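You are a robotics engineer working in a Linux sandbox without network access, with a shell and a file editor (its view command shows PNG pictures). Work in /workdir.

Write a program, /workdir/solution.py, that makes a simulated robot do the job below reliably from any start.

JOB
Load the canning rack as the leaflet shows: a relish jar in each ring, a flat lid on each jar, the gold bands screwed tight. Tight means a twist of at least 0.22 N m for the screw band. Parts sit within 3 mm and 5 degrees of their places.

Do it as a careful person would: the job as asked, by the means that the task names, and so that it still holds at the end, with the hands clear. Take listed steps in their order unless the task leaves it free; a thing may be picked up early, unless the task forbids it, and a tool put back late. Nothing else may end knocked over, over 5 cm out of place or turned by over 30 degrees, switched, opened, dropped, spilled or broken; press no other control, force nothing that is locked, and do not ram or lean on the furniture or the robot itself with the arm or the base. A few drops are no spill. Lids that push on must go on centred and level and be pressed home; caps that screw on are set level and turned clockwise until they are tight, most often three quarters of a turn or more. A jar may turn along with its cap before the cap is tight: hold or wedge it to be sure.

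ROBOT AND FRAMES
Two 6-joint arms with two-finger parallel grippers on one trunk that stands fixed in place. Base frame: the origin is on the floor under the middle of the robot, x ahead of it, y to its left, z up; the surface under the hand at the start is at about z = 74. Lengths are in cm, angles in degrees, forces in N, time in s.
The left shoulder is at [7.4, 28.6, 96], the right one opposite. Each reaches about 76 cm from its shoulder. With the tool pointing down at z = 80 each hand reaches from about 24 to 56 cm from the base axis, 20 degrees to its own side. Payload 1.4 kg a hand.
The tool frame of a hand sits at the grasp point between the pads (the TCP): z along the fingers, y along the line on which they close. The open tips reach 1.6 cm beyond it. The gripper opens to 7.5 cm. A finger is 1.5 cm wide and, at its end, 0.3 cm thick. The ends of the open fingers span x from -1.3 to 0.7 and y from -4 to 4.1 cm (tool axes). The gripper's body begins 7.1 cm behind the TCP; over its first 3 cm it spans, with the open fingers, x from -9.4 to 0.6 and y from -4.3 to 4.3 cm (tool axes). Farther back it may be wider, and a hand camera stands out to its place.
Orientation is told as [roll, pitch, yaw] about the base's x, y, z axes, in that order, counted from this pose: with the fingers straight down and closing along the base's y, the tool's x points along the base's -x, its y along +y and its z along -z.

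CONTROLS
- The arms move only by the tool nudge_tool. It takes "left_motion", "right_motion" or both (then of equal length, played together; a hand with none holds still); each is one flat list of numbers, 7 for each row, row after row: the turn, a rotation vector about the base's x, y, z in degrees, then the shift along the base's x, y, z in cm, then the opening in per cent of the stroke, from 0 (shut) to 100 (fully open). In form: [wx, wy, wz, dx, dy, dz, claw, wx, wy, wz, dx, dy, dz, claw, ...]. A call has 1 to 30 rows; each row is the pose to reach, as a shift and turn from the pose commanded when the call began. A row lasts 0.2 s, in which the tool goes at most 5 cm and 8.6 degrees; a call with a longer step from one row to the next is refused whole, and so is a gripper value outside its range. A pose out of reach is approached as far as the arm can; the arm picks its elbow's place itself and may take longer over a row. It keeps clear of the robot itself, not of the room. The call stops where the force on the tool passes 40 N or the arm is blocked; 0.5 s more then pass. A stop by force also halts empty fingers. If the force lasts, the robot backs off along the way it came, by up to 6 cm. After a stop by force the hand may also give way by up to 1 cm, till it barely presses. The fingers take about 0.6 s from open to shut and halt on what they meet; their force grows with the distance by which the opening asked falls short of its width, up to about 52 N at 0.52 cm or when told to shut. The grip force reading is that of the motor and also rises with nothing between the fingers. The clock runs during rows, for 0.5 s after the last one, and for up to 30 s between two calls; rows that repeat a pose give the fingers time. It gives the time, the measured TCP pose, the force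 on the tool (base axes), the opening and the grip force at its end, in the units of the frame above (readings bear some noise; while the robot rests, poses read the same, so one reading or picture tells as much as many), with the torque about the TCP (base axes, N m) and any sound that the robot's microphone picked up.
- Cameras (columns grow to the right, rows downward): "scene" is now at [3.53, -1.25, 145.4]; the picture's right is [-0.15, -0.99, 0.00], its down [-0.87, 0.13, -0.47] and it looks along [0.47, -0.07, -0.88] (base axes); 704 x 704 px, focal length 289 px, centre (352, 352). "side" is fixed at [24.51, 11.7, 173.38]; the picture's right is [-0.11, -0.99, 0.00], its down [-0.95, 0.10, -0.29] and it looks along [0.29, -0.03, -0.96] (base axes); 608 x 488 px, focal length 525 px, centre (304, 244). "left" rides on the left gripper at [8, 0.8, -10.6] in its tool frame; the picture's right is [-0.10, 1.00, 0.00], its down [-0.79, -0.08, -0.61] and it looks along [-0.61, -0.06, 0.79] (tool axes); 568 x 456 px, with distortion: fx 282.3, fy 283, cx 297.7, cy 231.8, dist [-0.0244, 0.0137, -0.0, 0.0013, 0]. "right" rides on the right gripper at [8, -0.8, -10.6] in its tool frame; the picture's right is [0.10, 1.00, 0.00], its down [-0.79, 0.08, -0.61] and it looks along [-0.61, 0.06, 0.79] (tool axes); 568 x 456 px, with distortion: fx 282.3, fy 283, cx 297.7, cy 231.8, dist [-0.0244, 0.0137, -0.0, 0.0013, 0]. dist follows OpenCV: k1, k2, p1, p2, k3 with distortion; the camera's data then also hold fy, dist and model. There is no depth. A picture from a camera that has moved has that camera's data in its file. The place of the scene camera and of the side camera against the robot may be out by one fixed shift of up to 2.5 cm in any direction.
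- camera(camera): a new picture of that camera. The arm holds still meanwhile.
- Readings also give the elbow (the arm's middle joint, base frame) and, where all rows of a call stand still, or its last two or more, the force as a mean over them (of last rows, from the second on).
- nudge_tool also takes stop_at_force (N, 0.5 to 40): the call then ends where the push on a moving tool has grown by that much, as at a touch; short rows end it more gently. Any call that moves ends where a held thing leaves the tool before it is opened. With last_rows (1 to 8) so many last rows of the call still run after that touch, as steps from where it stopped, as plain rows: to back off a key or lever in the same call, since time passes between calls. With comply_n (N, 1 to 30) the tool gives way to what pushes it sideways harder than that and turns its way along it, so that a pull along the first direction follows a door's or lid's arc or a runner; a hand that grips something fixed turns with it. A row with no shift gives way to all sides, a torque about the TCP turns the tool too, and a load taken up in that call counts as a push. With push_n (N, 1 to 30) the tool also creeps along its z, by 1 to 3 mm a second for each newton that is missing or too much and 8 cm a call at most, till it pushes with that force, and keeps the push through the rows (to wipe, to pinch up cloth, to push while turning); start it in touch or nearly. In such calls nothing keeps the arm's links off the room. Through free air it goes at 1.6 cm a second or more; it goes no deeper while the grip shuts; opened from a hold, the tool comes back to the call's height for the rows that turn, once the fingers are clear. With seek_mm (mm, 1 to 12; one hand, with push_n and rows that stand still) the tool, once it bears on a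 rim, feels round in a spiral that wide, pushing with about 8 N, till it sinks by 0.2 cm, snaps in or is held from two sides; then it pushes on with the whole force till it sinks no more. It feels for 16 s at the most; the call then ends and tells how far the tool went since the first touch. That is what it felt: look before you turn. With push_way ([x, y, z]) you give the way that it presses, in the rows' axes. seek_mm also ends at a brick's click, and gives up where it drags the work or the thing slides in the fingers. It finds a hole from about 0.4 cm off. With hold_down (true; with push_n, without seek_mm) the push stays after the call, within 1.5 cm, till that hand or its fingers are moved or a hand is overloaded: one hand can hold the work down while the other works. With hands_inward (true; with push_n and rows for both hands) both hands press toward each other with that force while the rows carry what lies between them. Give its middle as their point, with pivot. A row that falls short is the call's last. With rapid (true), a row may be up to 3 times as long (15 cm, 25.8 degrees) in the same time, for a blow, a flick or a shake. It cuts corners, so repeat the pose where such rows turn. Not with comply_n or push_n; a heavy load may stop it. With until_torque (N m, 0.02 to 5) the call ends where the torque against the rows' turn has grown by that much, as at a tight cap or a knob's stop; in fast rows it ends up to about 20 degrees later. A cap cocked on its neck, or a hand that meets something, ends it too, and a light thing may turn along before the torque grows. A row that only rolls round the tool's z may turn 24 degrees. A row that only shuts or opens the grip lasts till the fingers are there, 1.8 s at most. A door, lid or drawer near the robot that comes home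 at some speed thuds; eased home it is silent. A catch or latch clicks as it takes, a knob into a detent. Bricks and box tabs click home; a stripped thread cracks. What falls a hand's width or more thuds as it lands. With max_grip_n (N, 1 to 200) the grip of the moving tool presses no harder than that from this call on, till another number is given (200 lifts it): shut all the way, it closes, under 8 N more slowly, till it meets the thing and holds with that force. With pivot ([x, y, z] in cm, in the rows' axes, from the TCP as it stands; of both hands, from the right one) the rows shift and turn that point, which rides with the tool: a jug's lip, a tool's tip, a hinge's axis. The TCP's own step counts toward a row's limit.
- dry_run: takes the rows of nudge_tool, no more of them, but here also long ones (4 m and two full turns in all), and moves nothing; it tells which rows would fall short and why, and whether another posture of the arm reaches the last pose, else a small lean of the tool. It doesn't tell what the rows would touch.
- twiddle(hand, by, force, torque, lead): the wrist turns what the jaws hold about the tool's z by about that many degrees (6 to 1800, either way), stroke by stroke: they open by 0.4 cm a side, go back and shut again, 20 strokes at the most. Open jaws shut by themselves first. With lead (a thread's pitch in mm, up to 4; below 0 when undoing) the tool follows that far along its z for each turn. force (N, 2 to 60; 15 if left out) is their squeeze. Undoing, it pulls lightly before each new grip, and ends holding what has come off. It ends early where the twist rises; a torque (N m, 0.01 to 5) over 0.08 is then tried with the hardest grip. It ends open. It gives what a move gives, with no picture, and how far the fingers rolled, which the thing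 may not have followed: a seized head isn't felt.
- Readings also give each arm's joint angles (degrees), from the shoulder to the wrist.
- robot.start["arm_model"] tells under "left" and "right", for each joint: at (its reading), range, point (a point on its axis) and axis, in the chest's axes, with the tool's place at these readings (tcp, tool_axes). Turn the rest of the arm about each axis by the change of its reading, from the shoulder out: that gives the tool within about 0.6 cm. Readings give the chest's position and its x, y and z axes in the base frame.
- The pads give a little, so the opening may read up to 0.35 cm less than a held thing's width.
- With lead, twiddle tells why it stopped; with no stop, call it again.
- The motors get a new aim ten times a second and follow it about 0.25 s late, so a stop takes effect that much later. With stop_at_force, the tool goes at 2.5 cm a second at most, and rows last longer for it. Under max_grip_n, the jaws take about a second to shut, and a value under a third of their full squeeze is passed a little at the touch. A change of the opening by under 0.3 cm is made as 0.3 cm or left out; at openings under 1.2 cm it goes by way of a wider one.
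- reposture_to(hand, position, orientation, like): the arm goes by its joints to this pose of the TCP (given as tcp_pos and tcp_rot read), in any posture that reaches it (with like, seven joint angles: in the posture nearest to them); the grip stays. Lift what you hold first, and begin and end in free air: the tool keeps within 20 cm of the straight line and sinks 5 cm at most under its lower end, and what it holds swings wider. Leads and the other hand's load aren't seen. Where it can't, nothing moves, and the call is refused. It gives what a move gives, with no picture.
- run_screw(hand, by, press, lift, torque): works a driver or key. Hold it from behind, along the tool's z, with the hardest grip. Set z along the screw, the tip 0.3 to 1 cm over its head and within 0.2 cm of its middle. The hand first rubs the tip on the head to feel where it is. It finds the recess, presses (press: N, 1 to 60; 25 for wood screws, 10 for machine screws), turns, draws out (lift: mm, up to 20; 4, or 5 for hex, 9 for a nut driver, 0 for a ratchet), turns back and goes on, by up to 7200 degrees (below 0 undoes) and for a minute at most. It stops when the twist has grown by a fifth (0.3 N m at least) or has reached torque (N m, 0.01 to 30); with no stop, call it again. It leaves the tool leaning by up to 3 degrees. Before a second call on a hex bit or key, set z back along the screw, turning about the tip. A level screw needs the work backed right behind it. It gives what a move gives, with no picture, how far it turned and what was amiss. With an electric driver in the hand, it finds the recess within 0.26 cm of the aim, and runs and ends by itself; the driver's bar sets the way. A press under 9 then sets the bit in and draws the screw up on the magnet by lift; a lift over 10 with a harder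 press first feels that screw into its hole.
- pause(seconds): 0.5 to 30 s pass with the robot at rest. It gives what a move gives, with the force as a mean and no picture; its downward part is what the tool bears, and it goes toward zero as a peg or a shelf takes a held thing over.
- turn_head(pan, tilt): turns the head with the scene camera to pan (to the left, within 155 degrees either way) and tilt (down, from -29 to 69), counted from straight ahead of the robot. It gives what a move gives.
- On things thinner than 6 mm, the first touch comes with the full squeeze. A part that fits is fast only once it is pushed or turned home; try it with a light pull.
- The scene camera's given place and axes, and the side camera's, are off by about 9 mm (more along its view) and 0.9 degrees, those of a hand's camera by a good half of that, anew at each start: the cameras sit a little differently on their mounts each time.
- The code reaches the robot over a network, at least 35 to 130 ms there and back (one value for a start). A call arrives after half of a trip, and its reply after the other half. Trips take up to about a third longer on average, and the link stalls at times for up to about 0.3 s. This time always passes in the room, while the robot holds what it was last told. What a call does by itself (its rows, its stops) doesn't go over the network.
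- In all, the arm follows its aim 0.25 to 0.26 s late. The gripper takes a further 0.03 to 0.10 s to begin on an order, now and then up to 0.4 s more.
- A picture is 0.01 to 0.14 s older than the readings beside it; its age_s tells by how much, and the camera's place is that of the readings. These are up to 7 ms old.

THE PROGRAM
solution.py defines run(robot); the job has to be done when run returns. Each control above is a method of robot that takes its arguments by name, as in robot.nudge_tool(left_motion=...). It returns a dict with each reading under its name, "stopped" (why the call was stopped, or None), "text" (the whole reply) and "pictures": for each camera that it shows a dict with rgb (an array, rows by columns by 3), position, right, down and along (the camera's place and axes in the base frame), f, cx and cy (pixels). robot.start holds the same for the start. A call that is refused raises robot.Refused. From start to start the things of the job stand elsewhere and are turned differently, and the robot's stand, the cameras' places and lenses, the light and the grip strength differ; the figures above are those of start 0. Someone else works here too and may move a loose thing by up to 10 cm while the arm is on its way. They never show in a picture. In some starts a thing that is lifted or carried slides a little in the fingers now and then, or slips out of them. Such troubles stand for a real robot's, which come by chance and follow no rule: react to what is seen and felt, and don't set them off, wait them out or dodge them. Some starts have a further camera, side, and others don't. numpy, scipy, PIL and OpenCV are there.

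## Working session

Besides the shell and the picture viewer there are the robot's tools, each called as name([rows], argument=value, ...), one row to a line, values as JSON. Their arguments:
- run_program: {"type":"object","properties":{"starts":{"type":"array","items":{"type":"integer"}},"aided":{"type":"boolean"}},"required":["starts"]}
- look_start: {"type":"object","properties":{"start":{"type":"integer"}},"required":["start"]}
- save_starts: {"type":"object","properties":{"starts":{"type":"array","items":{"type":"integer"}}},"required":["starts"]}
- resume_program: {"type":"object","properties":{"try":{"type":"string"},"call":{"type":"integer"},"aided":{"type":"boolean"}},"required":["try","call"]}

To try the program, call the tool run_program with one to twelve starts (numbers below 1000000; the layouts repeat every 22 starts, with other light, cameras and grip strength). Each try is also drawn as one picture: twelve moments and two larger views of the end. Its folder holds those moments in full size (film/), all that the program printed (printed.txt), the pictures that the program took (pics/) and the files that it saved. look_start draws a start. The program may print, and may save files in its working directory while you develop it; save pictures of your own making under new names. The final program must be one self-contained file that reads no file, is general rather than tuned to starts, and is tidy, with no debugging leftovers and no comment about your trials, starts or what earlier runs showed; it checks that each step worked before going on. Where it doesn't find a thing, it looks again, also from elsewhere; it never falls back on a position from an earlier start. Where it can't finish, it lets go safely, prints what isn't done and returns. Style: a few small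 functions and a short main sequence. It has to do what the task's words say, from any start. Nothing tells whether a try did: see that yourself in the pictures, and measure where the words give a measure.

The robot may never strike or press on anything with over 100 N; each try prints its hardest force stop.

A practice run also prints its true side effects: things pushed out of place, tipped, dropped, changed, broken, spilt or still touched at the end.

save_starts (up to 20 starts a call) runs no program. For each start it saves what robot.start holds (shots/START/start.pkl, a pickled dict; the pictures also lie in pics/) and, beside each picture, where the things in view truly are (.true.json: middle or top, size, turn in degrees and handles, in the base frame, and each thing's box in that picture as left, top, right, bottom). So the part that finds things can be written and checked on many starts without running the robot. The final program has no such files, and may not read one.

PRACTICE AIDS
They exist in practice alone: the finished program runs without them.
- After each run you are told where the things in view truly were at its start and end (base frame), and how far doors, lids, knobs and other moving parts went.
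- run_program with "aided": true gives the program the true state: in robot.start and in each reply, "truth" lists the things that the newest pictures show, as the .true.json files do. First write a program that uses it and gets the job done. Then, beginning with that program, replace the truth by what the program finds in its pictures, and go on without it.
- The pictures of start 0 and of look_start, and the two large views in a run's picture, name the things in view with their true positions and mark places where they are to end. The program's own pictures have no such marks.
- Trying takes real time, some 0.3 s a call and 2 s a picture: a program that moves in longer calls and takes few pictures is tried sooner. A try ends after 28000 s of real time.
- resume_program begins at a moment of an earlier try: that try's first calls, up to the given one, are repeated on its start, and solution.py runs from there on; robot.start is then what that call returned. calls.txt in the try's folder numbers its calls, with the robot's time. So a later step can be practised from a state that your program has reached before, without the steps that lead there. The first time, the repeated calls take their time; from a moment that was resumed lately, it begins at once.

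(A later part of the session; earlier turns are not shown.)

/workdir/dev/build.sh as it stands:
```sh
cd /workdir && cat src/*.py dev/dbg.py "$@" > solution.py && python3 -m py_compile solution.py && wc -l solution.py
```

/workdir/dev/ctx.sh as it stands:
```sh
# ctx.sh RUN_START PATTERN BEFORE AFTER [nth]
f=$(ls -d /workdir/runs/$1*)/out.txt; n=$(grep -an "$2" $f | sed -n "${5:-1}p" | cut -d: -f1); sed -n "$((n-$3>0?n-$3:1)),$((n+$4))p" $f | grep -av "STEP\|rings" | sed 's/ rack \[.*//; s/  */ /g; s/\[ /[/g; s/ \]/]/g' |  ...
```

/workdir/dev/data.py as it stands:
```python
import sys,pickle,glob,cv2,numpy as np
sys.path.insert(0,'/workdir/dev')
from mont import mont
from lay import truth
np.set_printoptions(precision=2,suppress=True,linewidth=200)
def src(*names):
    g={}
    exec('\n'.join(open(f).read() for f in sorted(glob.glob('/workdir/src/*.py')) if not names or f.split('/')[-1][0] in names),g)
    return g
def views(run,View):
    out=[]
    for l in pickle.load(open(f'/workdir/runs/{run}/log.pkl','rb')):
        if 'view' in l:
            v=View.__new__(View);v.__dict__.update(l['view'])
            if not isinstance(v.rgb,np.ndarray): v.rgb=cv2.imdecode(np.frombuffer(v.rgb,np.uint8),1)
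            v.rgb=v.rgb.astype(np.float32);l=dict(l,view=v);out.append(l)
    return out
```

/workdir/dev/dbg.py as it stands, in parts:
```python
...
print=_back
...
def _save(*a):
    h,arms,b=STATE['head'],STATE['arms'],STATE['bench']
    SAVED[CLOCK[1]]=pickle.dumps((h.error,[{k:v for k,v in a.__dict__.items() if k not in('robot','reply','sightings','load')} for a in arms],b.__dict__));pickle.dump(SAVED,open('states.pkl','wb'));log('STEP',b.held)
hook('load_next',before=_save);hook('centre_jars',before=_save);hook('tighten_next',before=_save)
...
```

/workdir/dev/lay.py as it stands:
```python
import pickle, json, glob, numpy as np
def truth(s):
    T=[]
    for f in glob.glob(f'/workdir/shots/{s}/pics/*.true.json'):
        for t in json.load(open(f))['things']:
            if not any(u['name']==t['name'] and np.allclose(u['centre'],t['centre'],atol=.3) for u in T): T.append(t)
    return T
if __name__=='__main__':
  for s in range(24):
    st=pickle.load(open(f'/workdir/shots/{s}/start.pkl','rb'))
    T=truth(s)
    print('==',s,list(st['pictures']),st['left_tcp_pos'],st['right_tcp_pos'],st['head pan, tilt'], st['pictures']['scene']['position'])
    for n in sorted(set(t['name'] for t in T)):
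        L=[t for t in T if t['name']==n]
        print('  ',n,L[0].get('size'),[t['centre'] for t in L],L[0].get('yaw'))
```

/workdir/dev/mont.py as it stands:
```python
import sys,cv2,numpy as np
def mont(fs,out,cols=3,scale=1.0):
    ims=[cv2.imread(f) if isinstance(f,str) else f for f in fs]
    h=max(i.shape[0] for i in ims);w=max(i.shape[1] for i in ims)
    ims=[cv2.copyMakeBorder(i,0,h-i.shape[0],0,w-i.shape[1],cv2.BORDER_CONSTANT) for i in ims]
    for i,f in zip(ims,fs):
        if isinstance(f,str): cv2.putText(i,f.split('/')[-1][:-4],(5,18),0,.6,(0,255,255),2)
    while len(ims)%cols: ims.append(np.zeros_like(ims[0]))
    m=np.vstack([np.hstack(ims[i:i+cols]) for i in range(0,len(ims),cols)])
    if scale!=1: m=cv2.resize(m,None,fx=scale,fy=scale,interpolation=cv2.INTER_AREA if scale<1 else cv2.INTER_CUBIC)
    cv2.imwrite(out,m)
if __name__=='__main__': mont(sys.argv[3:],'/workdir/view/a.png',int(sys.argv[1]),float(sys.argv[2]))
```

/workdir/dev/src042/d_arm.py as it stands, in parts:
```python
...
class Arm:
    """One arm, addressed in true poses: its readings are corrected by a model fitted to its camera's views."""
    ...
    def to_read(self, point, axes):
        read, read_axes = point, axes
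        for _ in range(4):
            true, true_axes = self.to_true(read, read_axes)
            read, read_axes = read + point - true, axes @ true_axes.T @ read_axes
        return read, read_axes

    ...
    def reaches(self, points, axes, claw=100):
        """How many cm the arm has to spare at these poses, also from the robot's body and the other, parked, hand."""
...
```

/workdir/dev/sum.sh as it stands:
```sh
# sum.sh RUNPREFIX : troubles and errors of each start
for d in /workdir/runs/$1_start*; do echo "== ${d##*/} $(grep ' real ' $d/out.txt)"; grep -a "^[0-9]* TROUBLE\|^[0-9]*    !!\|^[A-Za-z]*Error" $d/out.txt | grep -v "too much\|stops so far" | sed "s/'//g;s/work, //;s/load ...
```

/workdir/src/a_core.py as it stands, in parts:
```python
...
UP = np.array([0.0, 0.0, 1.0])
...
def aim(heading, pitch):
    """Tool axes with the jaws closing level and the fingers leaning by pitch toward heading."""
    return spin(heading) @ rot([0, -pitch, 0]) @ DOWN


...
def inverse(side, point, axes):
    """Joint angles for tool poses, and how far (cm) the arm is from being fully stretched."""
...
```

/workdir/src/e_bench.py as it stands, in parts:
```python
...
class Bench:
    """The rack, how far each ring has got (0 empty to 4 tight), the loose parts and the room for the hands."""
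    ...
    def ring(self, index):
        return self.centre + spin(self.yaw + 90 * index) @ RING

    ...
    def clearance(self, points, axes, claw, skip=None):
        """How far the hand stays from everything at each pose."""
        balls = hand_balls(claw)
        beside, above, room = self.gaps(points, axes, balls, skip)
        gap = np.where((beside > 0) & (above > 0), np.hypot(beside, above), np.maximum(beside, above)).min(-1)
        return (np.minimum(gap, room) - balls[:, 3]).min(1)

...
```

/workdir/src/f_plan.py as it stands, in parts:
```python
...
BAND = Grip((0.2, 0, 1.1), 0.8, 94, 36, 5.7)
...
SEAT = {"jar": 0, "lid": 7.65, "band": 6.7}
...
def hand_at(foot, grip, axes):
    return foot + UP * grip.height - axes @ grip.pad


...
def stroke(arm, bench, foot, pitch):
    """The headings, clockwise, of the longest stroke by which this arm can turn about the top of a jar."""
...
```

run_program(starts=[66,71,72,73,76,80,83,85], aided=true)

```text
start 66: the program ran to its end; ended at 1349 s after 674 calls; force stops 0; side effects: none; picture: runs/043_start66/film.png
truly, at the start (base frame, cm): canning rack middle [57.5, 0.4, 76.6], turned -138.0 degrees; relish jar middle [54.5, 22.4, 77.9], turned 130.0 degrees; flat lid middle [29.4, -5.8, 76.4], turned -131.0 degrees; relish jar middle [65.8, 25.9, 77.9], turned 83.0 degrees; flat lid middle [23.8, -12.3, 76.4], turned -131.0 degrees; relish jar middle [38.2, 7.5, 77.9], turned -98.0 degrees; flat lid middle [35.7, -11.3, 76.4], turned -131.0 degrees; relish jar middle [76.9, 13.0, 77.9], turned -154.0 degrees; flat lid middle [30.1, -17.8, 76.4], turned -131.0 degrees; screw band middle [48.0, -18.1, 74.7], turned 134.0 degrees; screw band middle [33.1, -27.4, 74.7], turned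 -138.0 degrees; screw band middle [55.4, -31.4, 74.7], turned -160.0 degrees; screw band middle [41.8, -33.6, 74.7], turned 142.0 degrees; peg board middle [29.7, -11.8, 75.1], turned -131.0 degrees; white pizza box lid flap middle [21.6, -31.4, 74.1], turned to 0.0 degrees (shut 90.0, open 0.0); white pizza box lid middle [14.1, -38.9, 74.1], turned to 0.0 degrees (shut 90.0, open 0.0)
truly, at the end (base frame, cm): canning rack middle [57.8, 0.8, 76.6], turned -136.0 degrees; relish jar middle [58.1, 7.6, 78.7], turned -53.0 degrees; flat lid middle [57.8, -6.1, 82.6], turned 112.0 degrees; relish jar middle [57.8, -6.2, 78.7], turned -140.0 degrees; flat lid middle [50.9, 0.7, 82.6], turned 149.0 degrees; relish jar middle [64.6, 0.6, 78.7], turned 90.0 degrees; flat lid middle [64.7, 0.5, 82.6], turned 136.0 degrees; relish jar middle [50.9, 0.8, 78.7], turned -12.0 degrees; flat lid middle [58.1, 7.6, 82.6], turned 166.0 degrees; screw band middle [58.1, 7.6, 82.2], turned -17.0 degrees; screw band middle [50.9, 0.8, 82.2], turned 57.0 degrees; screw band middle [57.8, -6.2, 82.2], turned 65.0 degrees; screw band middle [64.6, 0.6, 82.2], turned -10.0 degrees; white pizza box lid flap middle [21.6, -31.4, 74.1], turned to 0.0 degrees (shut 90.0, open 0.0); white pizza box lid middle [14.1, -38.9, 74.1], turned to 0.0 degrees (shut 90.0, open 0.0); white pizza box right lid wing middle [21.4, -45.8, 74.1], turned to 0.0 degrees (shut 90.0, open 0.0)
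truly, parts that move: white pizza box lid flap turns from 90 (shut) to 0 (open) degrees: 0 at the start, 0 to 0 on the way, 0 at the end; white pizza box lid turns from 90 (shut) to 0 (open) degrees: 0 at the start, 0 to 0 on the way, 0 at the end; white pizza box right lid wing turns from 90 (shut) to 0 (open) degrees: 0 at the start, 0 to 0 on the way, 0 at the end; white pizza box left lid wing turns from 90 (shut) to 0 (open) degrees: 0 at the start, 0 to 0 on the way, 0 at the end

start 71: the program ran to its end; ended at 1382 s after 685 calls; force stops 0; side effects: none; picture: runs/043_start71/film.png
truly, at the start (base frame, cm): canning rack middle [55.1, -1.9, 76.6], turned -142.0 degrees; relish jar middle [44.0, 12.4, 77.9], turned -40.0 degrees; flat lid middle [26.8, -7.0, 76.4], turned -137.0 degrees; relish jar middle [66.1, 16.7, 77.9], turned -57.0 degrees; flat lid middle [20.5, -12.9, 76.4], turned -137.0 degrees; relish jar middle [67.7, 29.3, 77.9], turned 27.0 degrees; flat lid middle [32.5, -13.2, 76.4], turned -137.0 degrees; relish jar middle [76.0, 12.0, 77.9], turned 73.0 degrees; flat lid middle [26.2, -19.0, 76.4], turned -137.0 degrees; screw band middle [38.5, -42.3, 74.7], turned 130.0 degrees; screw band middle [34.3, 2.9, 74.7], turned 80.0 degrees; screw band middle [59.1, -36.2, 74.7], turned 106.0 degrees; screw band middle [47.9, -25.3, 74.7], turned 113.0 degrees; white pizza box lid flap middle [21.6, -31.4, 74.1], turned to 0.0 degrees (shut 90.0, open 0.0); peg board middle [26.5, -13.0, 75.1], turned -137.0 degrees; white pizza box right lid wing middle [21.4, -45.8, 74.1], turned to 0.0 degrees (shut 90.0, open 0.0)
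truly, at the end (base frame, cm): canning rack middle [56.7, -1.0, 76.6], turned -143.0 degrees; relish jar middle [63.6, -1.9, 78.7], turned 173.0 degrees; flat lid middle [55.8, -7.8, 82.6], turned -70.0 degrees; relish jar middle [57.9, 5.6, 78.7], turned 115.0 degrees; flat lid middle [50.0, -0.2, 82.6], turned 79.0 degrees; relish jar middle [55.8, -7.9, 78.7], turned 36.0 degrees; flat lid middle [63.6, -1.9, 82.6], turned 135.0 degrees; relish jar middle [50.1, -0.2, 78.7], turned 162.0 degrees; flat lid middle [57.9, 5.6, 82.6], turned 144.0 degrees; screw band middle [55.8, -7.9, 82.2], turned -163.0 degrees; screw band middle [57.9, 5.6, 82.2], turned -141.0 degrees; screw band middle [50.1, -0.2, 82.2], turned 176.0 degrees; screw band middle [63.6, -1.9, 82.2], turned -74.0 degrees; white pizza box lid flap middle [21.6, -31.4, 74.1], turned to 0.0 degrees (shut 90.0, open 0.0); white pizza box right lid wing middle [21.4, -45.8, 74.1], turned to 0.0 degrees (shut 90.0, open 0.0); white pizza box lid middle [14.1, -38.9, 74.1], turned to 0.0 degrees (shut 90.0, open 0.0)
truly, parts that move: white pizza box lid flap turns from 90 (shut) to 0 (open) degrees: 0 at the start, 0 to 0 on the way, 0 at the end; white pizza box right lid wing turns from 90 (shut) to 0 (open) degrees: 0 at the start, 0 to 0 on the way, 0 at the end; white pizza box lid turns from 90 (shut) to 0 (open) degrees: 0 at the start, 0 to 0 on the way, 0 at the end; white pizza box left lid wing turns from 90 (shut) to 0 (open) degrees: 0 at the start, 0 to 0 on the way, 0 at the end

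start 72: the program ran to its end; ended at 509 s after 238 calls; force stops 0; side effects: none; picture: runs/043_start72/film.png
truly, at the start (base frame, cm): canning rack middle [47.6, -1.7, 76.6], turned -121.0 degrees; relish jar middle [60.5, 25.1, 77.9], turned -138.0 degrees; flat lid middle [24.7, -10.3, 76.4], turned -137.0 degrees; relish jar middle [69.2, -7.7, 77.9], turned 34.0 degrees; flat lid middle [18.5, -16.2, 76.4], turned -137.0 degrees; relish jar middle [61.2, 13.2, 77.9], turned -50.0 degrees; flat lid middle [30.5, -16.4, 76.4], turned -137.0 degrees; relish jar middle [75.1, 9.0, 77.9], turned 69.0 degrees; flat lid middle [24.2, -22.3, 76.4], turned -137.0 degrees; screw band middle [42.7, -25.7, 74.7], turned -125.0 degrees; screw band middle [28.2, -31.2, 74.7], turned -142.0 degrees; screw band middle [61.3, -15.7, 74.7], turned -48.0 degrees; screw band middle [43.4, -45.6, 74.7], turned -112.0 degrees; peg board middle [24.5, -16.3, 75.1], turned -137.0 degrees; white pizza box lid flap middle [18.1, -35.0, 74.1], turned to 0.0 degrees (shut 90.0, open 0.0); white pizza box lid middle [10.6, -42.5, 74.1], turned to 0.0 degrees (shut 90.0, open 0.0)
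truly, at the end (base frame, cm): canning rack middle [47.6, -1.7, 76.6], turned -121.0 degrees; relish jar middle [49.5, -8.4, 78.7], turned 136.0 degrees; flat lid middle [41.1, -3.6, 82.6], turned -105.0 degrees; relish jar middle [45.9, 5.1, 78.7], turned 75.0 degrees; flat lid middle [18.5, -16.2, 76.4], turned -137.0 degrees; relish jar middle [54.3, -0.2, 78.7], turned -65.0 degrees; flat lid middle [49.5, -8.4, 82.6], turned -99.0 degrees; relish jar middle [41.1, -3.6, 78.7], turned 43.0 degrees; flat lid middle [54.3, -0.1, 82.6], turned -27.0 degrees; screw band middle [42.7, -25.7, 74.7], turned -125.0 degrees; screw band middle [28.2, -31.2, 74.7], turned -142.0 degrees; screw band middle [61.3, -15.7, 74.7], turned -48.0 degrees; screw band middle [43.4, -45.6, 74.7], turned -112.0 degrees; white pizza box lid flap middle [18.1, -35.0, 74.1], turned to 0.0 degrees (shut 90.0, open 0.0); white pizza box lid middle [10.6, -42.5, 74.1], turned to 0.0 degrees (shut 90.0, open 0.0); white pizza box right lid wing middle [17.9, -49.4, 74.1], turned to 0.0 degrees (shut 90.0, open 0.0)
truly, parts that move: white pizza box lid flap turns from 90 (shut) to 0 (open) degrees: 0 at the start, 0 to 0 on the way, 0 at the end; white pizza box lid turns from 90 (shut) to 0 (open) degrees: 0 at the start, 0 to 0 on the way, 0 at the end; white pizza box right lid wing turns from 90 (shut) to 0 (open) degrees: 0 at the start, 0 to 0 on the way, 0 at the end; white pizza box left lid wing turns from 90 (shut) to 0 (open) degrees: 0 at the start, 0 to 0 on the way, 0 at the end

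start 73: the program ran to its end; ended at 1827 s after 848 calls; force stops 0; side effects: none; picture: runs/043_start73/film.png
truly, at the start (base frame, cm): canning rack middle [38.5, 35.0, 76.6], turned -90.0 degrees; relish jar middle [29.0, 68.9, 77.9], turned 149.0 degrees; flat lid middle [25.0, 16.4, 76.4], turned -98.0 degrees; relish jar middle [50.0, 54.5, 77.9], turned 26.0 degrees; flat lid middle [23.9, 7.9, 76.4], turned -98.0 degrees; relish jar middle [47.7, 66.3, 77.9], turned -29.0 degrees; flat lid middle [33.4, 15.3, 76.4], turned -98.0 degrees; relish jar middle [22.0, 44.0, 77.9], turned 96.0 degrees; flat lid middle [32.2, 6.7, 76.4], turned -98.0 degrees; screw band middle [54.7, 32.9, 74.7], turned 20.0 degrees; screw band middle [45.1, 2.1, 74.7], turned -110.0 degrees; screw band middle [58.9, 1.8, 74.7], turned -75.0 degrees; screw band middle [43.2, 12.9, 74.7], turned 70.0 degrees; peg board middle [28.6, 11.6, 75.1], turned -98.0 degrees; white pizza box lid flap middle [37.5, -6.9, 74.1], turned to 0.0 degrees (shut 90.0, open 0.0); white pizza box left lid wing middle [27.4, -17.2, 74.1], turned to 0.0 degrees (shut 90.0, open 0.0)
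truly, at the end (base frame, cm): canning rack middle [38.7, 34.7, 76.6], turned -93.0 degrees; relish jar middle [43.7, 39.2, 78.7], turned -150.0 degrees; flat lid middle [33.5, 30.2, 82.6], turned 160.0 degrees; relish jar middle [34.2, 39.6, 78.7], turned -170.0 degrees; flat lid middle [34.2, 39.7, 82.6], turned -96.0 degrees; relish jar middle [33.5, 30.2, 78.7], turned 26.0 degrees; flat lid middle [43.2, 29.6, 82.6], turned 165.0 degrees; relish jar middle [43.2, 29.6, 78.7], turned -134.0 degrees; flat lid middle [43.7, 39.2, 82.6], turned -178.0 degrees; screw band middle [33.5, 30.2, 82.2], turned 18.0 degrees; screw band middle [43.7, 39.2, 82.2], turned 69.0 degrees; screw band middle [34.2, 39.6, 82.2], turned 123.0 degrees; screw band middle [43.2, 29.6, 82.2], turned -131.0 degrees; white pizza box left back ear middle [26.5, -28.6, 74.1], turned to 0.0 degrees (shut 90.0, open 0.0); white pizza box left side middle [26.4, -40.2, 74.1], turned to 0.0 degrees (shut 90.0, open 0.0); white pizza box back wall middle [37.5, -28.6, 74.1], turned to -0.0 degrees (shut 90.0, open 0.0)
truly, parts that move: white pizza box lid flap turns from 90 (shut) to 0 (open) degrees: 0 at the start, 0 to 0 on the way, 0 at the end; white pizza box left lid wing turns from 90 (shut) to 0 (open) degrees: 0 at the start, 0 to 0 on the way, 0 at the end; white pizza box left back ear turns from 90 (shut) to 0 (open) degrees: 0 at the start, 0 to 0 on the way, 0 at the end; white pizza box left side turns from 90 (shut) to 0 (open) degrees: 0 at the start, 0 to 0 on the way, 0 at the end; white pizza box back wall turns from 90 (shut) to 0 (open) degrees: -0 at the start, -0 to -0 on the way, -0 at the end; white pizza box lid turns from 90 (shut) to 0 (open) degrees: 0 at the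 start, 0 to 0 on the way, 0 at the end; white pizza box right lid wing turns from 90 (shut) to 0 (open) degrees: 0 at the start, 0 to 0 on the way, 0 at the end

start 76: the program ran to its end; ended at 506 s after 264 calls; force stops 0; side effects: none; picture: runs/043_start76/film.png
truly, at the start (base frame, cm): canning rack middle [54.2, 3.5, 76.6], turned -144.0 degrees; relish jar middle [59.6, 31.1, 77.9], turned 160.0 degrees; flat lid middle [29.1, 0.0, 76.4], turned -143.0 degrees; relish jar middle [69.1, 26.8, 77.9], turned 153.0 degrees; flat lid middle [22.3, -5.2, 76.4], turned -143.0 degrees; relish jar middle [75.6, 14.1, 77.9], turned -43.0 degrees; flat lid middle [34.2, -6.7, 76.4], turned -143.0 degrees; relish jar middle [79.6, 23.7, 77.9], turned 77.0 degrees; flat lid middle [27.4, -11.9, 76.4], turned -143.0 degrees; screw band middle [37.3, 14.6, 74.7], turned -32.0 degrees; screw band middle [40.4, -15.0, 74.7], turned 121.0 degrees; screw band middle [49.8, -19.7, 74.7], turned -132.0 degrees; screw band middle [33.2, -20.9, 74.7], turned 59.0 degrees; peg board middle [28.2, -5.9, 75.1], turned -143.0 degrees; white pizza box lid flap middle [21.6, -24.4, 74.1], turned to 0.0 degrees (shut 90.0, open 0.0); white pizza box lid middle [14.1, -31.9, 74.1], turned to 0.0 degrees (shut 90.0, open 0.0)
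truly, at the end (base frame, cm): canning rack middle [50.2, 0.5, 76.6], turned -86.0 degrees; relish jar middle [54.9, 5.6, 78.7], turned -171.0 degrees; flat lid middle [45.8, -4.4, 82.6], turned -109.0 degrees; relish jar middle [55.4, -4.0, 78.7], turned 177.0 degrees; flat lid middle [45.3, 5.1, 82.6], turned 46.0 degrees; relish jar middle [45.3, 5.0, 78.7], turned 4.0 degrees; flat lid middle [55.4, -4.0, 82.6], turned -109.0 degrees; relish jar middle [45.8, -4.5, 78.7], turned 105.0 degrees; flat lid middle [54.9, 5.6, 82.6], turned -47.0 degrees; screw band middle [37.3, 14.6, 74.7], turned -32.0 degrees; screw band middle [40.4, -15.0, 74.7], turned 121.0 degrees; screw band middle [43.0, -21.4, 74.7], turned -131.0 degrees; screw band middle [33.2, -20.9, 74.7], turned 59.0 degrees; white pizza box right lid wing middle [21.5, -38.8, 74.1], turned to 0.0 degrees (shut 90.0, open 0.0); white pizza box lid flap middle [21.6, -24.4, 74.1], turned to 0.0 degrees (shut 90.0, open 0.0); white pizza box lid middle [14.1, -31.9, 74.1], turned to 0.0 degrees (shut 90.0, open 0.0)
truly, parts that move: white pizza box lid flap turns from 90 (shut) to 0 (open) degrees: 0 at the start, 0 to 0 on the way, 0 at the end; white pizza box lid turns from 90 (shut) to 0 (open) degrees: 0 at the start, 0 to 0 on the way, 0 at the end; white pizza box right lid wing turns from 90 (shut) to 0 (open) degrees: 0 at the start, 0 to 0 on the way, 0 at the end; white pizza box left lid wing turns from 90 (shut) to 0 (open) degrees: 0 at the start, 0 to 0 on the way, 0 at the end

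start 80: the program ran to its end; ended at 715 s after 364 calls; force stops 0; side effects: none; picture: runs/043_start80/film.png
truly, at the start (base frame, cm): canning rack middle [53.3, 5.5, 76.6], turned -90.0 degrees; relish jar middle [32.0, 10.2, 77.9], turned 21.0 degrees; flat lid middle [28.7, -17.4, 76.4], turned -80.0 degrees; relish jar middle [36.6, 34.3, 77.9], turned 100.0 degrees; flat lid middle [30.2, -25.8, 76.4], turned -80.0 degrees; relish jar middle [50.9, 35.7, 77.9], turned -11.0 degrees; flat lid middle [37.0, -15.9, 76.4], turned -80.0 degrees; relish jar middle [54.3, 23.6, 77.9], turned 87.0 degrees; flat lid middle [38.5, -24.4, 76.4], turned -80.0 degrees; screw band middle [47.8, -11.3, 74.7], turned -97.0 degrees; screw band middle [34.9, -4.5, 74.7], turned 26.0 degrees; screw band middle [59.4, -30.3, 74.7], turned -46.0 degrees; screw band middle [49.3, -23.3, 74.7], turned -12.0 degrees; peg board middle [33.6, -20.9, 75.1], turned -80.0 degrees; white pizza box lid flap middle [42.5, -36.9, 74.1], turned to 0.0 degrees (shut 90.0, open 0.0); white pizza box left lid wing middle [32.4, -47.2, 74.1], turned to 0.0 degrees (shut 90.0, open 0.0)
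truly, at the end (base frame, cm): canning rack middle [47.6, 6.3, 76.6], turned -85.0 degrees; relish jar middle [42.6, 10.5, 78.7], turned 38.0 degrees; flat lid middle [52.8, 2.2, 82.6], turned -126.0 degrees; relish jar middle [51.9, 11.6, 78.7], turned 153.0 degrees; flat lid middle [42.7, 10.5, 82.6], turned 84.0 degrees; relish jar middle [43.3, 1.2, 78.7], turned 3.0 degrees; flat lid middle [51.9, 11.6, 82.6], turned 58.0 degrees; relish jar middle [52.8, 2.2, 78.7], turned -55.0 degrees; flat lid middle [37.0, -5.0, 74.2], turned -88.0 degrees; screw band middle [51.9, 11.6, 82.2], turned -38.0 degrees; screw band middle [52.8, 2.2, 82.2], turned -120.0 degrees; screw band middle [59.4, -30.3, 74.7], turned -46.0 degrees; screw band middle [52.8, -11.0, 74.7], turned 0.0 degrees; white pizza box left lid wing middle [32.4, -47.2, 74.1], turned to 0.0 degrees (shut 90.0, open 0.0); peg board middle [33.6, -20.9, 75.1], turned -80.0 degrees; white pizza box lid flap middle [42.5, -36.9, 74.1], turned to 0.0 degrees (shut 90.0, open 0.0)
truly, parts that move: white pizza box lid flap turns from 90 (shut) to 0 (open) degrees: 0 at the start, 0 to 0 on the way, 0 at the end; white pizza box left lid wing turns from 90 (shut) to 0 (open) degrees: 0 at the start, 0 to 0 on the way, 0 at the end; white pizza box lid turns from 90 (shut) to 0 (open) degrees: 0 at the start, 0 to 0 on the way, 0 at the end; white pizza box right lid wing turns from 90 (shut) to 0 (open) degrees: 0 at the start, 0 to 0 on the way, 0 at the end

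start 83: the program ran to its end; ended at 1623 s after 804 calls; force stops 0; side effects: none; picture: runs/043_start83/film.png
truly, at the start (base frame, cm): canning rack middle [48.4, 1.1, 76.6], turned -135.0 degrees; relish jar middle [50.0, 24.1, 77.9], turned 87.0 degrees; flat lid middle [25.0, -4.1, 76.4], turned -135.0 degrees; relish jar middle [60.5, 27.9, 77.9], turned -68.0 degrees; flat lid middle [18.9, -10.2, 76.4], turned -135.0 degrees; relish jar middle [72.1, 3.7, 77.9], turned -169.0 degrees; flat lid middle [30.9, -10.1, 76.4], turned -135.0 degrees; relish jar middle [61.8, 14.7, 77.9], turned -38.0 degrees; flat lid middle [24.8, -16.2, 76.4], turned -135.0 degrees; screw band middle [34.6, -21.0, 74.7], turned -145.0 degrees; screw band middle [50.7, -20.3, 74.7], turned -9.0 degrees; screw band middle [44.0, -27.5, 74.7], turned -177.0 degrees; screw band middle [33.5, -32.3, 74.7], turned -33.0 degrees; peg board middle [24.9, -10.2, 75.1], turned -135.0 degrees; white pizza box lid flap middle [18.1, -27.9, 74.1], turned to 0.0 degrees (shut 90.0, open 0.0); white pizza box right lid wing middle [17.9, -42.3, 74.1], turned to 0.0 degrees (shut 90.0, open 0.0)
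truly, at the end (base frame, cm): canning rack middle [49.0, 1.0, 76.6], turned -134.0 degrees; relish jar middle [49.1, -5.9, 78.7], turned 167.0 degrees; flat lid middle [49.2, -5.9, 82.6], turned -12.0 degrees; relish jar middle [55.9, 1.1, 78.7], turned 88.0 degrees; flat lid middle [42.2, 0.8, 82.6], turned 137.0 degrees; relish jar middle [42.2, 0.8, 78.7], turned -8.0 degrees; flat lid middle [55.9, 1.1, 82.6], turned 113.0 degrees; relish jar middle [48.9, 7.9, 78.7], turned 132.0 degrees; flat lid middle [48.9, 7.9, 82.6], turned 161.0 degrees; screw band middle [55.9, 1.1, 82.2], turned 32.0 degrees; screw band middle [48.9, 7.9, 82.2], turned 158.0 degrees; screw band middle [49.1, -5.9, 82.2], turned -82.0 degrees; screw band middle [42.2, 0.8, 82.2], turned 150.0 degrees; white pizza box lid flap middle [18.1, -27.9, 74.1], turned to 0.0 degrees (shut 90.0, open 0.0); white pizza box right lid wing middle [17.9, -42.3, 74.1], turned to 0.0 degrees (shut 90.0, open 0.0); white pizza box lid middle [10.6, -35.4, 74.1], turned to 0.0 degrees (shut 90.0, open 0.0)
truly, parts that move: white pizza box lid flap turns from 90 (shut) to 0 (open) degrees: 0 at the start, 0 to 0 on the way, 0 at the end; white pizza box right lid wing turns from 90 (shut) to 0 (open) degrees: 0 at the start, 0 to 0 on the way, 0 at the end; white pizza box lid turns from 90 (shut) to 0 (open) degrees: 0 at the start, 0 to 0 on the way, 0 at the end

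start 85: the program ran to its end; ended at 1424 s after 725 calls; force stops 0; side effects: none; picture: runs/043_start85/film.png
truly, at the start (base frame, cm): canning rack middle [48.1, -5.4, 76.6], turned -136.0 degrees; relish jar middle [71.5, 14.8, 77.9], turned -1.0 degrees; flat lid middle [27.8, -12.1, 76.4], turned -148.0 degrees; relish jar middle [61.5, 22.4, 77.9], turned 25.0 degrees; flat lid middle [20.4, -16.6, 76.4], turned -148.0 degrees; relish jar middle [63.5, 3.8, 77.9], turned -120.0 degrees; flat lid middle [32.2, -19.2, 76.4], turned -148.0 degrees; relish jar middle [50.1, 15.9, 77.9], turned 136.0 degrees; flat lid middle [24.9, -23.8, 76.4], turned -148.0 degrees; screw band middle [40.1, 9.8, 74.7], turned 65.0 degrees; screw band middle [48.2, -43.7, 74.7], turned -30.0 degrees; screw band middle [40.8, -25.8, 74.7], turned 1.0 degrees; screw band middle [38.8, -39.2, 74.7], turned 26.0 degrees; peg board middle [26.3, -17.9, 75.1], turned -148.0 degrees; white pizza box lid flap middle [18.1, -35.0, 74.1], turned to 0.0 degrees (shut 90.0, open 0.0); canning leaflet middle [71.1, -24.0, 87.3], turned -133.0 degrees
truly, at the end (base frame, cm): canning rack middle [48.9, -4.8, 76.6], turned -135.0 degrees; relish jar middle [48.7, -11.6, 78.7], turned 137.0 degrees; flat lid middle [55.6, -4.9, 82.6], turned 44.0 degrees; relish jar middle [48.9, 1.9, 78.7], turned -169.0 degrees; flat lid middle [42.1, -4.9, 82.6], turned 114.0 degrees; relish jar middle [42.2, -4.9, 78.7], turned 41.0 degrees; flat lid middle [48.9, 1.9, 82.6], turned 162.0 degrees; relish jar middle [55.7, -5.0, 78.7], turned -16.0 degrees; flat lid middle [48.7, -11.5, 82.6], turned -36.0 degrees; screw band middle [55.7, -5.0, 82.2], turned -159.0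 degrees; screw band middle [42.2, -4.9, 82.2], turned -175.0 degrees; screw band middle [48.9, 1.9, 82.2], turned 149.0 degrees; screw band middle [48.7, -11.6, 82.2], turned 174.0 degrees; white pizza box lid flap middle [18.1, -35.0, 74.1], turned to 0.0 degrees (shut 90.0, open 0.0); peg board middle [26.3, -17.9, 75.1], turned -148.0 degrees; white pizza box lid middle [10.6, -42.5, 74.1], turned to 0.0 degrees (shut 90.0, open 0.0)
truly, parts that move: white pizza box lid flap turns from 90 (shut) to 0 (open) degrees: 0 at the start, 0 to 0 on the way, 0 at the end; white pizza box lid turns from 90 (shut) to 0 (open) degrees: 0 at the start, 0 to 0 on the way, 0 at the end; white pizza box right lid wing turns from 90 (shut) to 0 (open) degrees: 0 at the start, 0 to 0 on the way, 0 at the end
```

```bash
cd /workdir; sh dev/sum.sh 043 190; grep -A12 Traceback runs/043*/out.txt | cut -c1-170 | tail -30
```

```text
== 043_start66 674 real 1907
176 TROUBLE the lid is not where it was @ [find_again]
== 043_start71 685 real 1808
601 TROUBLE the band is not where it should be @ [centre_jars, refit_level, refit]
== 043_start72 238 real 805
192 TROUBLE no hand can get at a lid @ [next_move]
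201 TROUBLE no hand can get at a lid @ [next_move]
207 TROUBLE no hand can get at a lid @ [next_move]
213 TROUBLE no hand can get at a lid @ [next_move]
219 TROUBLE no hand can get at a lid @ [next_move]
225 TROUBLE no hand can get at a lid @ [next_move]
231 TROUBLE no hand can get at a lid @ [next_move]
237 TROUBLE no hand can get at a lid @ [next_move]
== 043_start73 848 real 2362
211 TROUBLE the lid is not where it was @ [find_again]
== 043_start76 264 real 821
254 TROUBLE the band is not where it should be @ [pick_up, refit]
== 043_start80 364 real 1072
326 TROUBLE the lid is not where it should be @ [seat_band, bring_over, refit_level, refit]
354    !! stopped in row 4 (right hand): the held thing left the tool; the commanded pose is now the measured one stopped in row 4 (right hand): the held thing left the tool; the commanded p
354 TROUBLE the right arm stopped: stopped in row 4 (right hand): the held thing left the tool; the commanded pose is now the measured one @ [pick_up, grasp, shut, jaws, send]
== 043_start83 804 real 2172
450 TROUBLE the band does not go over the neck of its jar @ [seat_band, start_band]
== 043_start85 725 real 2001
runs/043_start76/out.txt:Traceback (most recent call last):
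runs/043_start76/out.txt-  File "solution.py", line 1647, in run
runs/043_start76/out.txt-    robot=Spy(robot);_run(robot)
runs/043_start76/out.txt-                     ~~~~^^^^^^^
runs/043_start76/out.txt-  File "solution.py", line 1528, in run
runs/043_start76/out.txt-    return work(head, arms, bench)
runs/043_start76/out.txt-  File "solution.py", line 1510, in work
runs/043_start76/out.txt-    load_next(head, arms, bench)
runs/043_start76/out.txt-    ~~~~~~~~~^^^^^^^^^^^^^^^^^^^
runs/043_start76/out.txt-  File "solution.py", line 1577, in g
runs/043_start76/out.txt-    if before: before(*a,**k)
runs/043_start76/out.txt-               ~~~~~~^^^^^^^^
runs/043_start76/out.txt-  File "solution.py", line 1641, in _save
--
runs/043_start80/out.txt:Traceback (most recent call last):
runs/043_start80/out.txt-  File "solution.py", line 1647, in run
runs/043_start80/out.txt-    robot=Spy(robot);_run(robot)
runs/043_start80/out.txt-                     ~~~~^^^^^^^
runs/043_start80/out.txt-  File "solution.py", line 1528, in run
runs/043_start80/out.txt-    return work(head, arms, bench)
runs/043_start80/out.txt-  File "solution.py", line 1510, in work
runs/043_start80/out.txt-    load_next(head, arms, bench)
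runs/043_start80/out.txt-    ~~~~~~~~~^^^^^^^^^^^^^^^^^^^
runs/043_start80/out.txt-  File "solution.py", line 1577, in g
runs/043_start80/out.txt-    if before: before(*a,**k)
runs/043_start80/out.txt-               ~~~~~~^^^^^^^^
runs/043_start80/out.txt-  File "solution.py", line 1641, in _save
```

```bash
cd /workdir; python3 - <<'E'
import re
s=open('dev/dbg.py').read()
s=s.replace("for a in arms],b.__dict__))","for a in arms],dict(b.__dict__,failures=[])))")
open('dev/dbg.py','w').write(s)
E
grep -n "SEATED\|NEXT\|TROUBLE\|SLIDE\|heard\|SETDOWN\|READ\|RECOV" runs/043_start80/out.txt | cut -d: -f2- | cut -c1-170 | tail -32; sh dev/ctx.sh 043_start72 "no hand can get" 2 6 | cut -c1-170
```

```text
29 NEXT jar [56.12 24.48 74.  ] l p35 h-6 c0.8 ring 2
47  SEATED  jar [ 0.02 -0.12  0.  ] y65 t0 rack [53.3  5.5] -90
47 NEXT jar [38.41 35.83 73.99] l p30 h10 c0.5 ring 3
66  SEATED  jar [ 0.12 -0.18  0.  ] y76 t0 rack [53.3  5.5] -90
66 NEXT jar [51.85 36.1  74.  ] l p20 h8 c0.0 ring 1
82  SEATED  jar [ 0.18 -0.22  0.  ] y-49 t0 rack [53.3  5.5] -90
82 NEXT jar [33.31 11.31 74.  ] l p20 h-34 c0.0 ring 0
97  SEATED  jar [ 0.08 -0.18  0.  ] y33 t0 rack [53.3  5.5] -90
97 SLIDE l p20 h361 c-46.1 0 [54.84  5.76 74.75] 91 -> [48.74  7.32 74.75] 91
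112 NEXT lid [ 29.43 -16.43  76.21] l p35 h-63 c5.1 ring 2
146  SEATED  jar [ 0.26 -0.09  0.  ] y68 t0 lid [ 0.1  0.1 -0. ] y1 t0 rack [48.2  7.3] -88
146 NEXT lid [ 38.56 -15.94  76.2 ] l p25 h-55 c4.5 ring 3
163  SEATED  jar [ 0.19 -0.14  0.  ] y78 t0 lid [ 0.1  0.  -0. ] y5 t0 rack [48.2  7.3] -88
163 NEXT lid [ 40.04 -24.47  76.2 ] r p25 h9 c4.5 ring 1
184  SEATED  jar [ 0.11 -0.16  0.  ] y-47 t0 lid [ 0.   0.1 -0. ] y5 t0 rack [48.2  7.3] -88
184 NEXT lid [ 31.74 -26.01  76.2 ] l p40 h-105 c7.4 ring 0
208  SEATED  jar [ 0.14 -0.11  0.  ] y35 t0 lid [ 0.  0. -0.] y81 t0 rack [48.2  7.3] -88
208 NEXT band [36.37 -4.47 74.  ] l p35 h-49 c0.8 ring 2
264  SEATED  jar [0.06 0.21 0.  ] y-61 t0 lid [ 0.1  0.  -0. ] y-132 t0 band [0. 0. 0.] y-127 t0 rack [48.2  7.3] -88
264 NEXT band [ 49.29 -11.21  74.  ] l p40 h-4 c1.5 ring 3
314  SEATED  jar [-0.05  0.12  0.  ] y153 t0 lid [ 0.  0. -0.] y58 t0 band [0. 0. 0.] y-38 t0 rack [47.6  6.3] -85
314 NEXT band [ 51.71 -24.13  74.01] r p25 h7 c0.2 ring 1
326 TROUBLE the lid is not where it should be @ ['work', 'load_next', 'seat_band', 'bring_over', 'refit_level', 'refit']
329  SETDOWN [ 54. -11.  74.] 21.595310448967687
342 READ 1 (1, None)  jar [0.05 0.08 0.  ] y3 t0 rack [47.6  6.3] -85
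344 RECOVERED [2, 1, 3, 3]
344 NEXT lid [38.29 -4.37 74.  ] r p25 h38 c0.2 ring 1
354 TROUBLE the right arm stopped: stopped in row 4 (right hand): the held thing left the tool; the commanded pose is now the measured one @ ['work', 'load_next', 'pick_u
363 RECOVERED [2, 1, 3, 3]
192 SEATED jar [0.06 -0.26 0.] y43 t0 lid [0. 0. -0.] y-105 t0
192 TROUBLE no hand can get at a lid @ ['work', 'load_next', 'next_move']
199 sight#45 True err [0.32 1.55 0.03] 1.8
201 note#46 b(43,-24)1.6 b(28,-29)1.8 b(61,-14)1.4 b(43,-44)2.1 [0, 1, 4]
201 RECOVERED [1, 2, 2, 2]
201 TROUBLE no hand can get at a lid @ ['work', 'load_next', 'next_move']
```

```bash
cd /workdir; awk '$1>=218 && $1<=356' runs/043_start80/out.txt | grep -v "fit#\|line_up\|shut\|relish" | cut -c1-175 | head -60
```

```text
220    sight#56 False err [ 1.29  0.29 -0.1 ] 0.3
220    over: held [ 0.74 -0.02  1.64] target-ring [0.71 0.16 6.7 ]
224    lined  jar [ 0.26 -0.09  0.  ] y68 t0 lid [ 0.1  0.1 -0. ] y1 t0 band [0.  0.1 1.6] y91 t0 rack [48.2  7.3] -88
226    felt lag-0.41 r0.06 p1.9  jar [0.16 0.01 0.  ] y68 t0 lid [ 0.   0.1 -0. ] y1 t0 band [0.  0.1 1. ] y91 t1 rack [48.2  7.3] -88
227    felt lag-0.77 r0.18 p1.9  jar [-0.04  0.21  0.  ] y68 t1 lid [ 0.1  0.  -0. ] y1 t1 band [0.1 0.  0.6] y91 t1 rack [48.2  7.3] -88
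227    started lag-0.77  jar [-0.04  0.21  0.  ] y68 t1 lid [ 0.1  0.  -0. ] y1 t1 band [0.1 0.  0.6] y91 t1 rack [48.2  7.3] -88
229    lag [-2.03  0.76 -3.11] None {'speed': 15, 'press': 5}
229    swing 110 miss [-2.03  0.76 -3.11] tw0.02  jar [0.26 0.11 0.  ] y46 t0 lid [ 0.1 -0.1 -0. ] y-22 t0 band [0.  0.  0.4] y-19 t0 rack [48.2  7.3] -88
236    lag [-2.1   0.49 -3.06] None {'speed': 15, 'press': 5}
236    swing 110 miss [-2.1   0.49 -3.06] tw0.03  jar [0.26 0.11 0.  ] y21 t1 lid [ 0.1  0.  -0. ] y-47 t1 band [0.  0.  0.4] y-119 t1 rack [48.2  7.3] -88
237    lag [-1.83  0.37 -2.63] None {}
242    lag [-1.95  0.57 -2.97] None {'speed': 15, 'press': 5}
242    swing 110 miss [-1.95  0.57 -2.97] tw0.02  jar [0.26 0.11 0.  ] y6 t1 lid [ 0.1  0.  -0. ] y-62 t1 band [0.  0.  0.3] y152 t1 rack [48.2  7.3] -88
248    lag [-2.11  0.38 -3.1 ] None {'speed': 15, 'press': 5}
248    swing 110 miss [-2.11  0.38 -3.1 ] tw0.0  jar [0.26 0.21 0.  ] y-9 t1 lid [ 0.  -0.1 -0. ] y-79 t1 band [0.  0.  0.2] y53 t1 rack [48.2  7.3] -88
254    lag [-2.08  0.6  -3.01] None {'speed': 15, 'press': 5}
254    swing 110 miss [-2.08  0.6  -3.01] tw-0.03  jar [0.36 0.01 0.  ] y-41 t1 lid [ 0.  0. -0.] y-111 t1 band [0.  0.  0.1] y-29 t1 rack [48.2  7.3] -88
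255    lag [-0.91  0.09 -1.69] None {}
260    lag [-2.15  0.52 -3.26] None {'speed': 15, 'press': 5}
260    swing 110 miss [-2.15  0.52 -3.26] tw0.02  jar [0.26 0.11 0.  ] y-60 t1 lid [ 0.1  0.  -0. ] y-131 t1 band [0.1 0.  0.1] y-126 t1 rack [48.2  7.3] -88
264  SEATED  jar [0.06 0.21 0.  ] y-61 t0 lid [ 0.1  0.  -0. ] y-132 t0 band [0. 0. 0.] y-127 t0 rack [48.2  7.3] -88
264 STEP [2, 2, 3, 2]
264 NEXT band [ 49.29 -11.21  74.  ] l p40 h-4 c1.5 ring 3
266    lag [-0.49  1.33 -0.96] None {'speed': 18, 'rest': 3}
267  note#59  b(52,-24)2.5 b(50,-12)2.1 [0, 0, 3]
267  plan l p40 h-14 c1.6 -> l p40 h50 c5.3
276    sight#61 False err [ 1.89  1.29 -0.1 ] -2.7
276    over: held [ 0.58 -0.01  1.73] target-ring [-0.6  -0.37  6.7 ]
282    lined  jar [-0.15  0.02  0.  ] y68 t0 lid [ 0.   0.1 -0. ] y-25 t0 band [-0.1  0.1  1.6] y-32 t0 rack [47.6  6.3] -85
284    felt lag-0.71 r0.06 p2.4  jar [-0.25  0.02  0.  ] y68 t1 lid [ 0.  0. -0.] y-25 t1 band [0.  0.  0.5] y-32 t1 rack [47.6  6.3] -85
284    started lag-0.71  jar [-0.25  0.02  0.  ] y68 t1 lid [ 0.  0. -0.] y-25 t1 band [0.  0.  0.5] y-32 t1 rack [47.6  6.3] -85
286    swing 145 miss [ 0.03 -0.07 -0.2 ] tw0.01  jar [-0.05  0.12  0.  ] y10 t0 lid [-0.1  0.  -0. ] y-84 t0 band [0.  0.  0.4] y-176 t0 rack [47.6  6.3] -85
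292    swing 145 miss [ 0.23 -0.09 -0.22] tw0.0  jar [0.05 0.02 0.  ] y-36 t0 lid [ 0.1  0.  -0. ] y-130 t0 band [0.  0.  0.3] y38 t0 rack [47.6  6.3] -85
298    swing 145 miss [ 0.05 -0.08 -0.14] tw0.02  jar [-0.15 -0.08  0.  ] y-70 t0 lid [ 0.1  0.  -0. ] y-164 t0 band [0.  0.  0.2] y-107 t0 rack [47.6  6.3] -85
304    swing 145 miss [ 0.13 -0.15 -0.15] tw0.03  jar [-0.05  0.02  0.  ] y-111 t0 lid [ 0.1  0.  -0. ] y154 t0 band [0.  0.  0.1] y107 t0 rack [47.6  6.3] -85
310    swing 145 miss [ 0.18  0.02 -0.21] tw0.01  jar [0.05 0.12 0.  ] y153 t0 lid [-0.1  0.  -0. ] y58 t0 band [0. 0. 0.] y-38 t0 rack [47.6  6.3] -85
314  SEATED  jar [-0.05  0.12  0.  ] y153 t0 lid [ 0.  0. -0.] y58 t0 band [0. 0. 0.] y-38 t0 rack [47.6  6.3] -85
314 STEP [2, 2, 3, 3]
314 NEXT band [ 51.71 -24.13  74.01] r p25 h7 c0.2 ring 1
318  note#65  b(51,-23)1.4 b(61,-30)1.4 [0, 0, 2]
318  plan r p25 h9 c0.2 -> r p25 h95 c4.7
326    sight#67 True err [ 1.33  0.2  -0.  ] 0.7
326 TROUBLE the lid is not where it should be @ ['work', 'load_next', 'seat_band', 'bring_over', 'refit_level', 'refit']
329  SETDOWN [ 54. -11.  74.] 21.595310448967687
340    sight#68 True err [ 1.4   0.12 -0.03] 0.4
340   rings [2, 2, 3, 3] [0.47 0.86 0.41] [0.63 0.25 0.27] [0.48 0.82 1.12] [0.46 0.54 1.1 ]
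342 READ 1 (1, None)  jar [0.05 0.08 0.  ] y3 t0 rack [47.6  6.3] -85
344  note#70  l(38,-4)1.3 b(54,-11)1.0 b(60,-30)0.5 [0, 1, 2]
344 RECOVERED [2, 1, 3, 3]
344 STEP [2, 1, 3, 3]
344 NEXT lid [38.29 -4.37 74.  ] r p25 h38 c0.2 ring 1
347  note#71  l(39,-5)1.6 [0, 1, 2]
347  plan r p25 h48 c0.4 -> r p25 h99 c4.7
354    !! stopped in row 4 (right hand): the held thing left the tool; the commanded pose is now the measured one stopped in row 4 (right hand): the held thing left the tool; 
```

```bash
cd /workdir; awk '$1>=208 && $1<=220' runs/043_start80/out.txt | grep "plan" | cut -c1-175; cd dev; cat > t71.py <<'E'
from data import *
globals().update(src())
run=sys.argv[1]
L=pickle.load(open(f'/workdir/runs/{run}/lags.pkl','rb'))
S=pickle.load(open(f'/workdir/runs/{run}/states.pkl','rb'))
he,A,B=pickle.loads(S[208])
arms=[]
for a in A:
    x=Arm.__new__(Arm);x.__dict__.update(a);arms.append(x)
b=Bench.__new__(Bench);b.__dict__.update(B)
arm=arms[0];foot=b.ring(2)+UP*SEAT['band'];print(foot,arm.error)
H=stroke(arm,b,foot,35);print(H)
for h in H[::2]+H[-1:]:
    axes=aim(h,35);p=hand_at(foot,BAND,axes);r=arm.to_read(p,axes);j,s=inverse(1,*r)
    print(round(h),r[0],j,round(float(s),1),arm.reaches(p[None],axes[None],94).round(1),b.clearance(p[None],axes[None],94,foot).round(1))
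for l in L:
    if np.linalg.norm(l[3])>1.5: print(*l)
E
python3 t71.py 043_start80 | cut -c1-200; sed -n '228,230p' ../runs/043_start80/calls.txt
```

```text
211  plan l p35 h-49 c0.8 -> l p35 h16 c5.8
[54.46  3.01 81.4 ] [-0.09 -0.31  0.51 -3.37  1.71  0.65  1.45 -0.74  0.79 -0.11 -0.52 -0.1  -0.09 -0.15 -0.   -0.07 -0.  ]
[np.float64(35.8828955308043), np.float64(30.882895530804298), np.float64(25.882895530804298), np.float64(20.882895530804298), np.float64(15.882895530804298), np.float64(10.882895530804298), np.float6
36 [52.86  3.23 82.83] [-35.15  67.24  35.79  67.59  30.95  66.73] 1.0 [0.6] [3.1]
26 [52.86  3.26 82.76] [-34.65  59.57  51.12  53.73  28.08  54.92] 2.7 [2.4] [2.7]
16 [52.87  3.31 82.7 ] [-33.94  54.77  60.75  43.57  24.14  43.66] 4.3 [4.] [2.6]
6 [52.88  3.36 82.66] [-33.05  51.45  67.5   35.85  19.29  33.02] 5.6 [5.2] [2.6]
-4 [52.89  3.41 82.64] [-31.98  49.17  72.18  30.24  13.73  22.94] 6.6 [6.2] [2.3]
-14 [52.91  3.46 82.63] [-30.79  47.73  75.15  26.59   7.67  13.3 ] 7.2 [6.9] [2.1]
-24 [52.93  3.52 82.64] [-29.52  47.04  76.59  24.79   1.3    3.94] 7.6 [7.2] [2.2]
-34 [52.96  3.57 82.67] [-28.22  47.05  76.58  24.8   -5.16  -5.34] 7.6 [7.2] [2.4]
-44 [53.    3.61 82.72] [-26.95  47.77  75.11  26.62 -11.53 -14.71] 7.2 [6.9] [2.6]
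-54 [53.04  3.65 82.78] [-25.76  49.23  72.1   30.31 -17.58 -24.36] 6.5 [6.2] [2.3]
-64 [53.09  3.67 82.86] [-24.7   51.53  67.38  35.96 -23.13 -34.47] 5.5 [5.2] [2.1]
-74 [53.15  3.69 82.95] [-23.8   54.89  60.57  43.73 -27.97 -45.15] 4.2 [3.9] [2.2]
-84 [53.21  3.69 83.05] [-23.11  59.74  50.84  53.97 -31.89 -56.45] 2.7 [2.4] [2.4]
-94 [53.27  3.68 83.15] [-22.62  67.55  35.25  68.   -34.74 -68.31] 0.9 [0.6] [2.6]
-94 [53.27  3.68 83.15] [-22.62  67.55  35.25  68.   -34.74 -68.31] 0.9 [0.6] [2.6]
left None [48.12 18.57 78.66] [ 1.75 -0.53 -0.06] [ 0.07  0.04  0.02 -0.01 -0.1  -0.08] {'speed': 3, 'rest': 2} [5.0, -2.8, -3.7]
left None [55.14  3.41 83.76] [-2.03  0.76 -3.11] [ 0.2   0.01  0.18 -0.11 -0.23  0.07] {'speed': 15, 'press': 5} [8.1, -4.2, -0.5]
left None [55.13  3.54 83.68] [-2.1   0.49 -3.06] [ 0.12 -0.07  0.01 -0.09 -0.12  0.01] {'speed': 15, 'press': 5} [6.0, -3.1, 1.6]
left None [55.13  3.54 83.68] [-1.83  0.37 -2.63] [ 0.12 -0.07  0.01 -0.09 -0.12  0.01] {} [2.7, -2.7, -0.7]
left None [55.13  3.54 83.56] [-1.95  0.57 -2.97] [ 0.12 -0.07  0.01 -0.09 -0.12  0.01] {'speed': 15, 'press': 5} [-0.8, -0.3, 1.6]
left None [55.13  3.54 83.44] [-2.11  0.38 -3.1 ] [ 0.12 -0.07  0.01 -0.09 -0.12  0.01] {'speed': 15, 'press': 5} [-9.5, 1.8, 0.8]
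left None [55.13  3.54 83.31] [-2.08  0.6  -3.01] [ 0.12 -0.07  0.01 -0.09 -0.12  0.01] {'speed': 15, 'press': 5} [5.0, -3.3, 2.2]
left None [55.13  3.54 83.31] [-0.91  0.09 -1.69] [ 0.12 -0.07  0.01 -0.09 -0.12  0.01] {} [-1.2, 0.1, -0.2]
left None [55.13  3.54 83.3 ] [-2.15  0.52 -3.26] [ 0.12 -0.07  0.01 -0.09 -0.12  0.01] {'speed': 15, 'press': 5} [5.9, -3.1, 0.9]
left None [42.17 -7.13 85.72] [-0.49  1.33 -0.96] [0. 0. 0. 0. 0. 0.] {'speed': 18, 'rest': 3} [-4.0, 4.1, -0.9]
228 422.3 s nudge_tool
229 426.6 s nudge_tool
230 427.6 s nudge_tool
```

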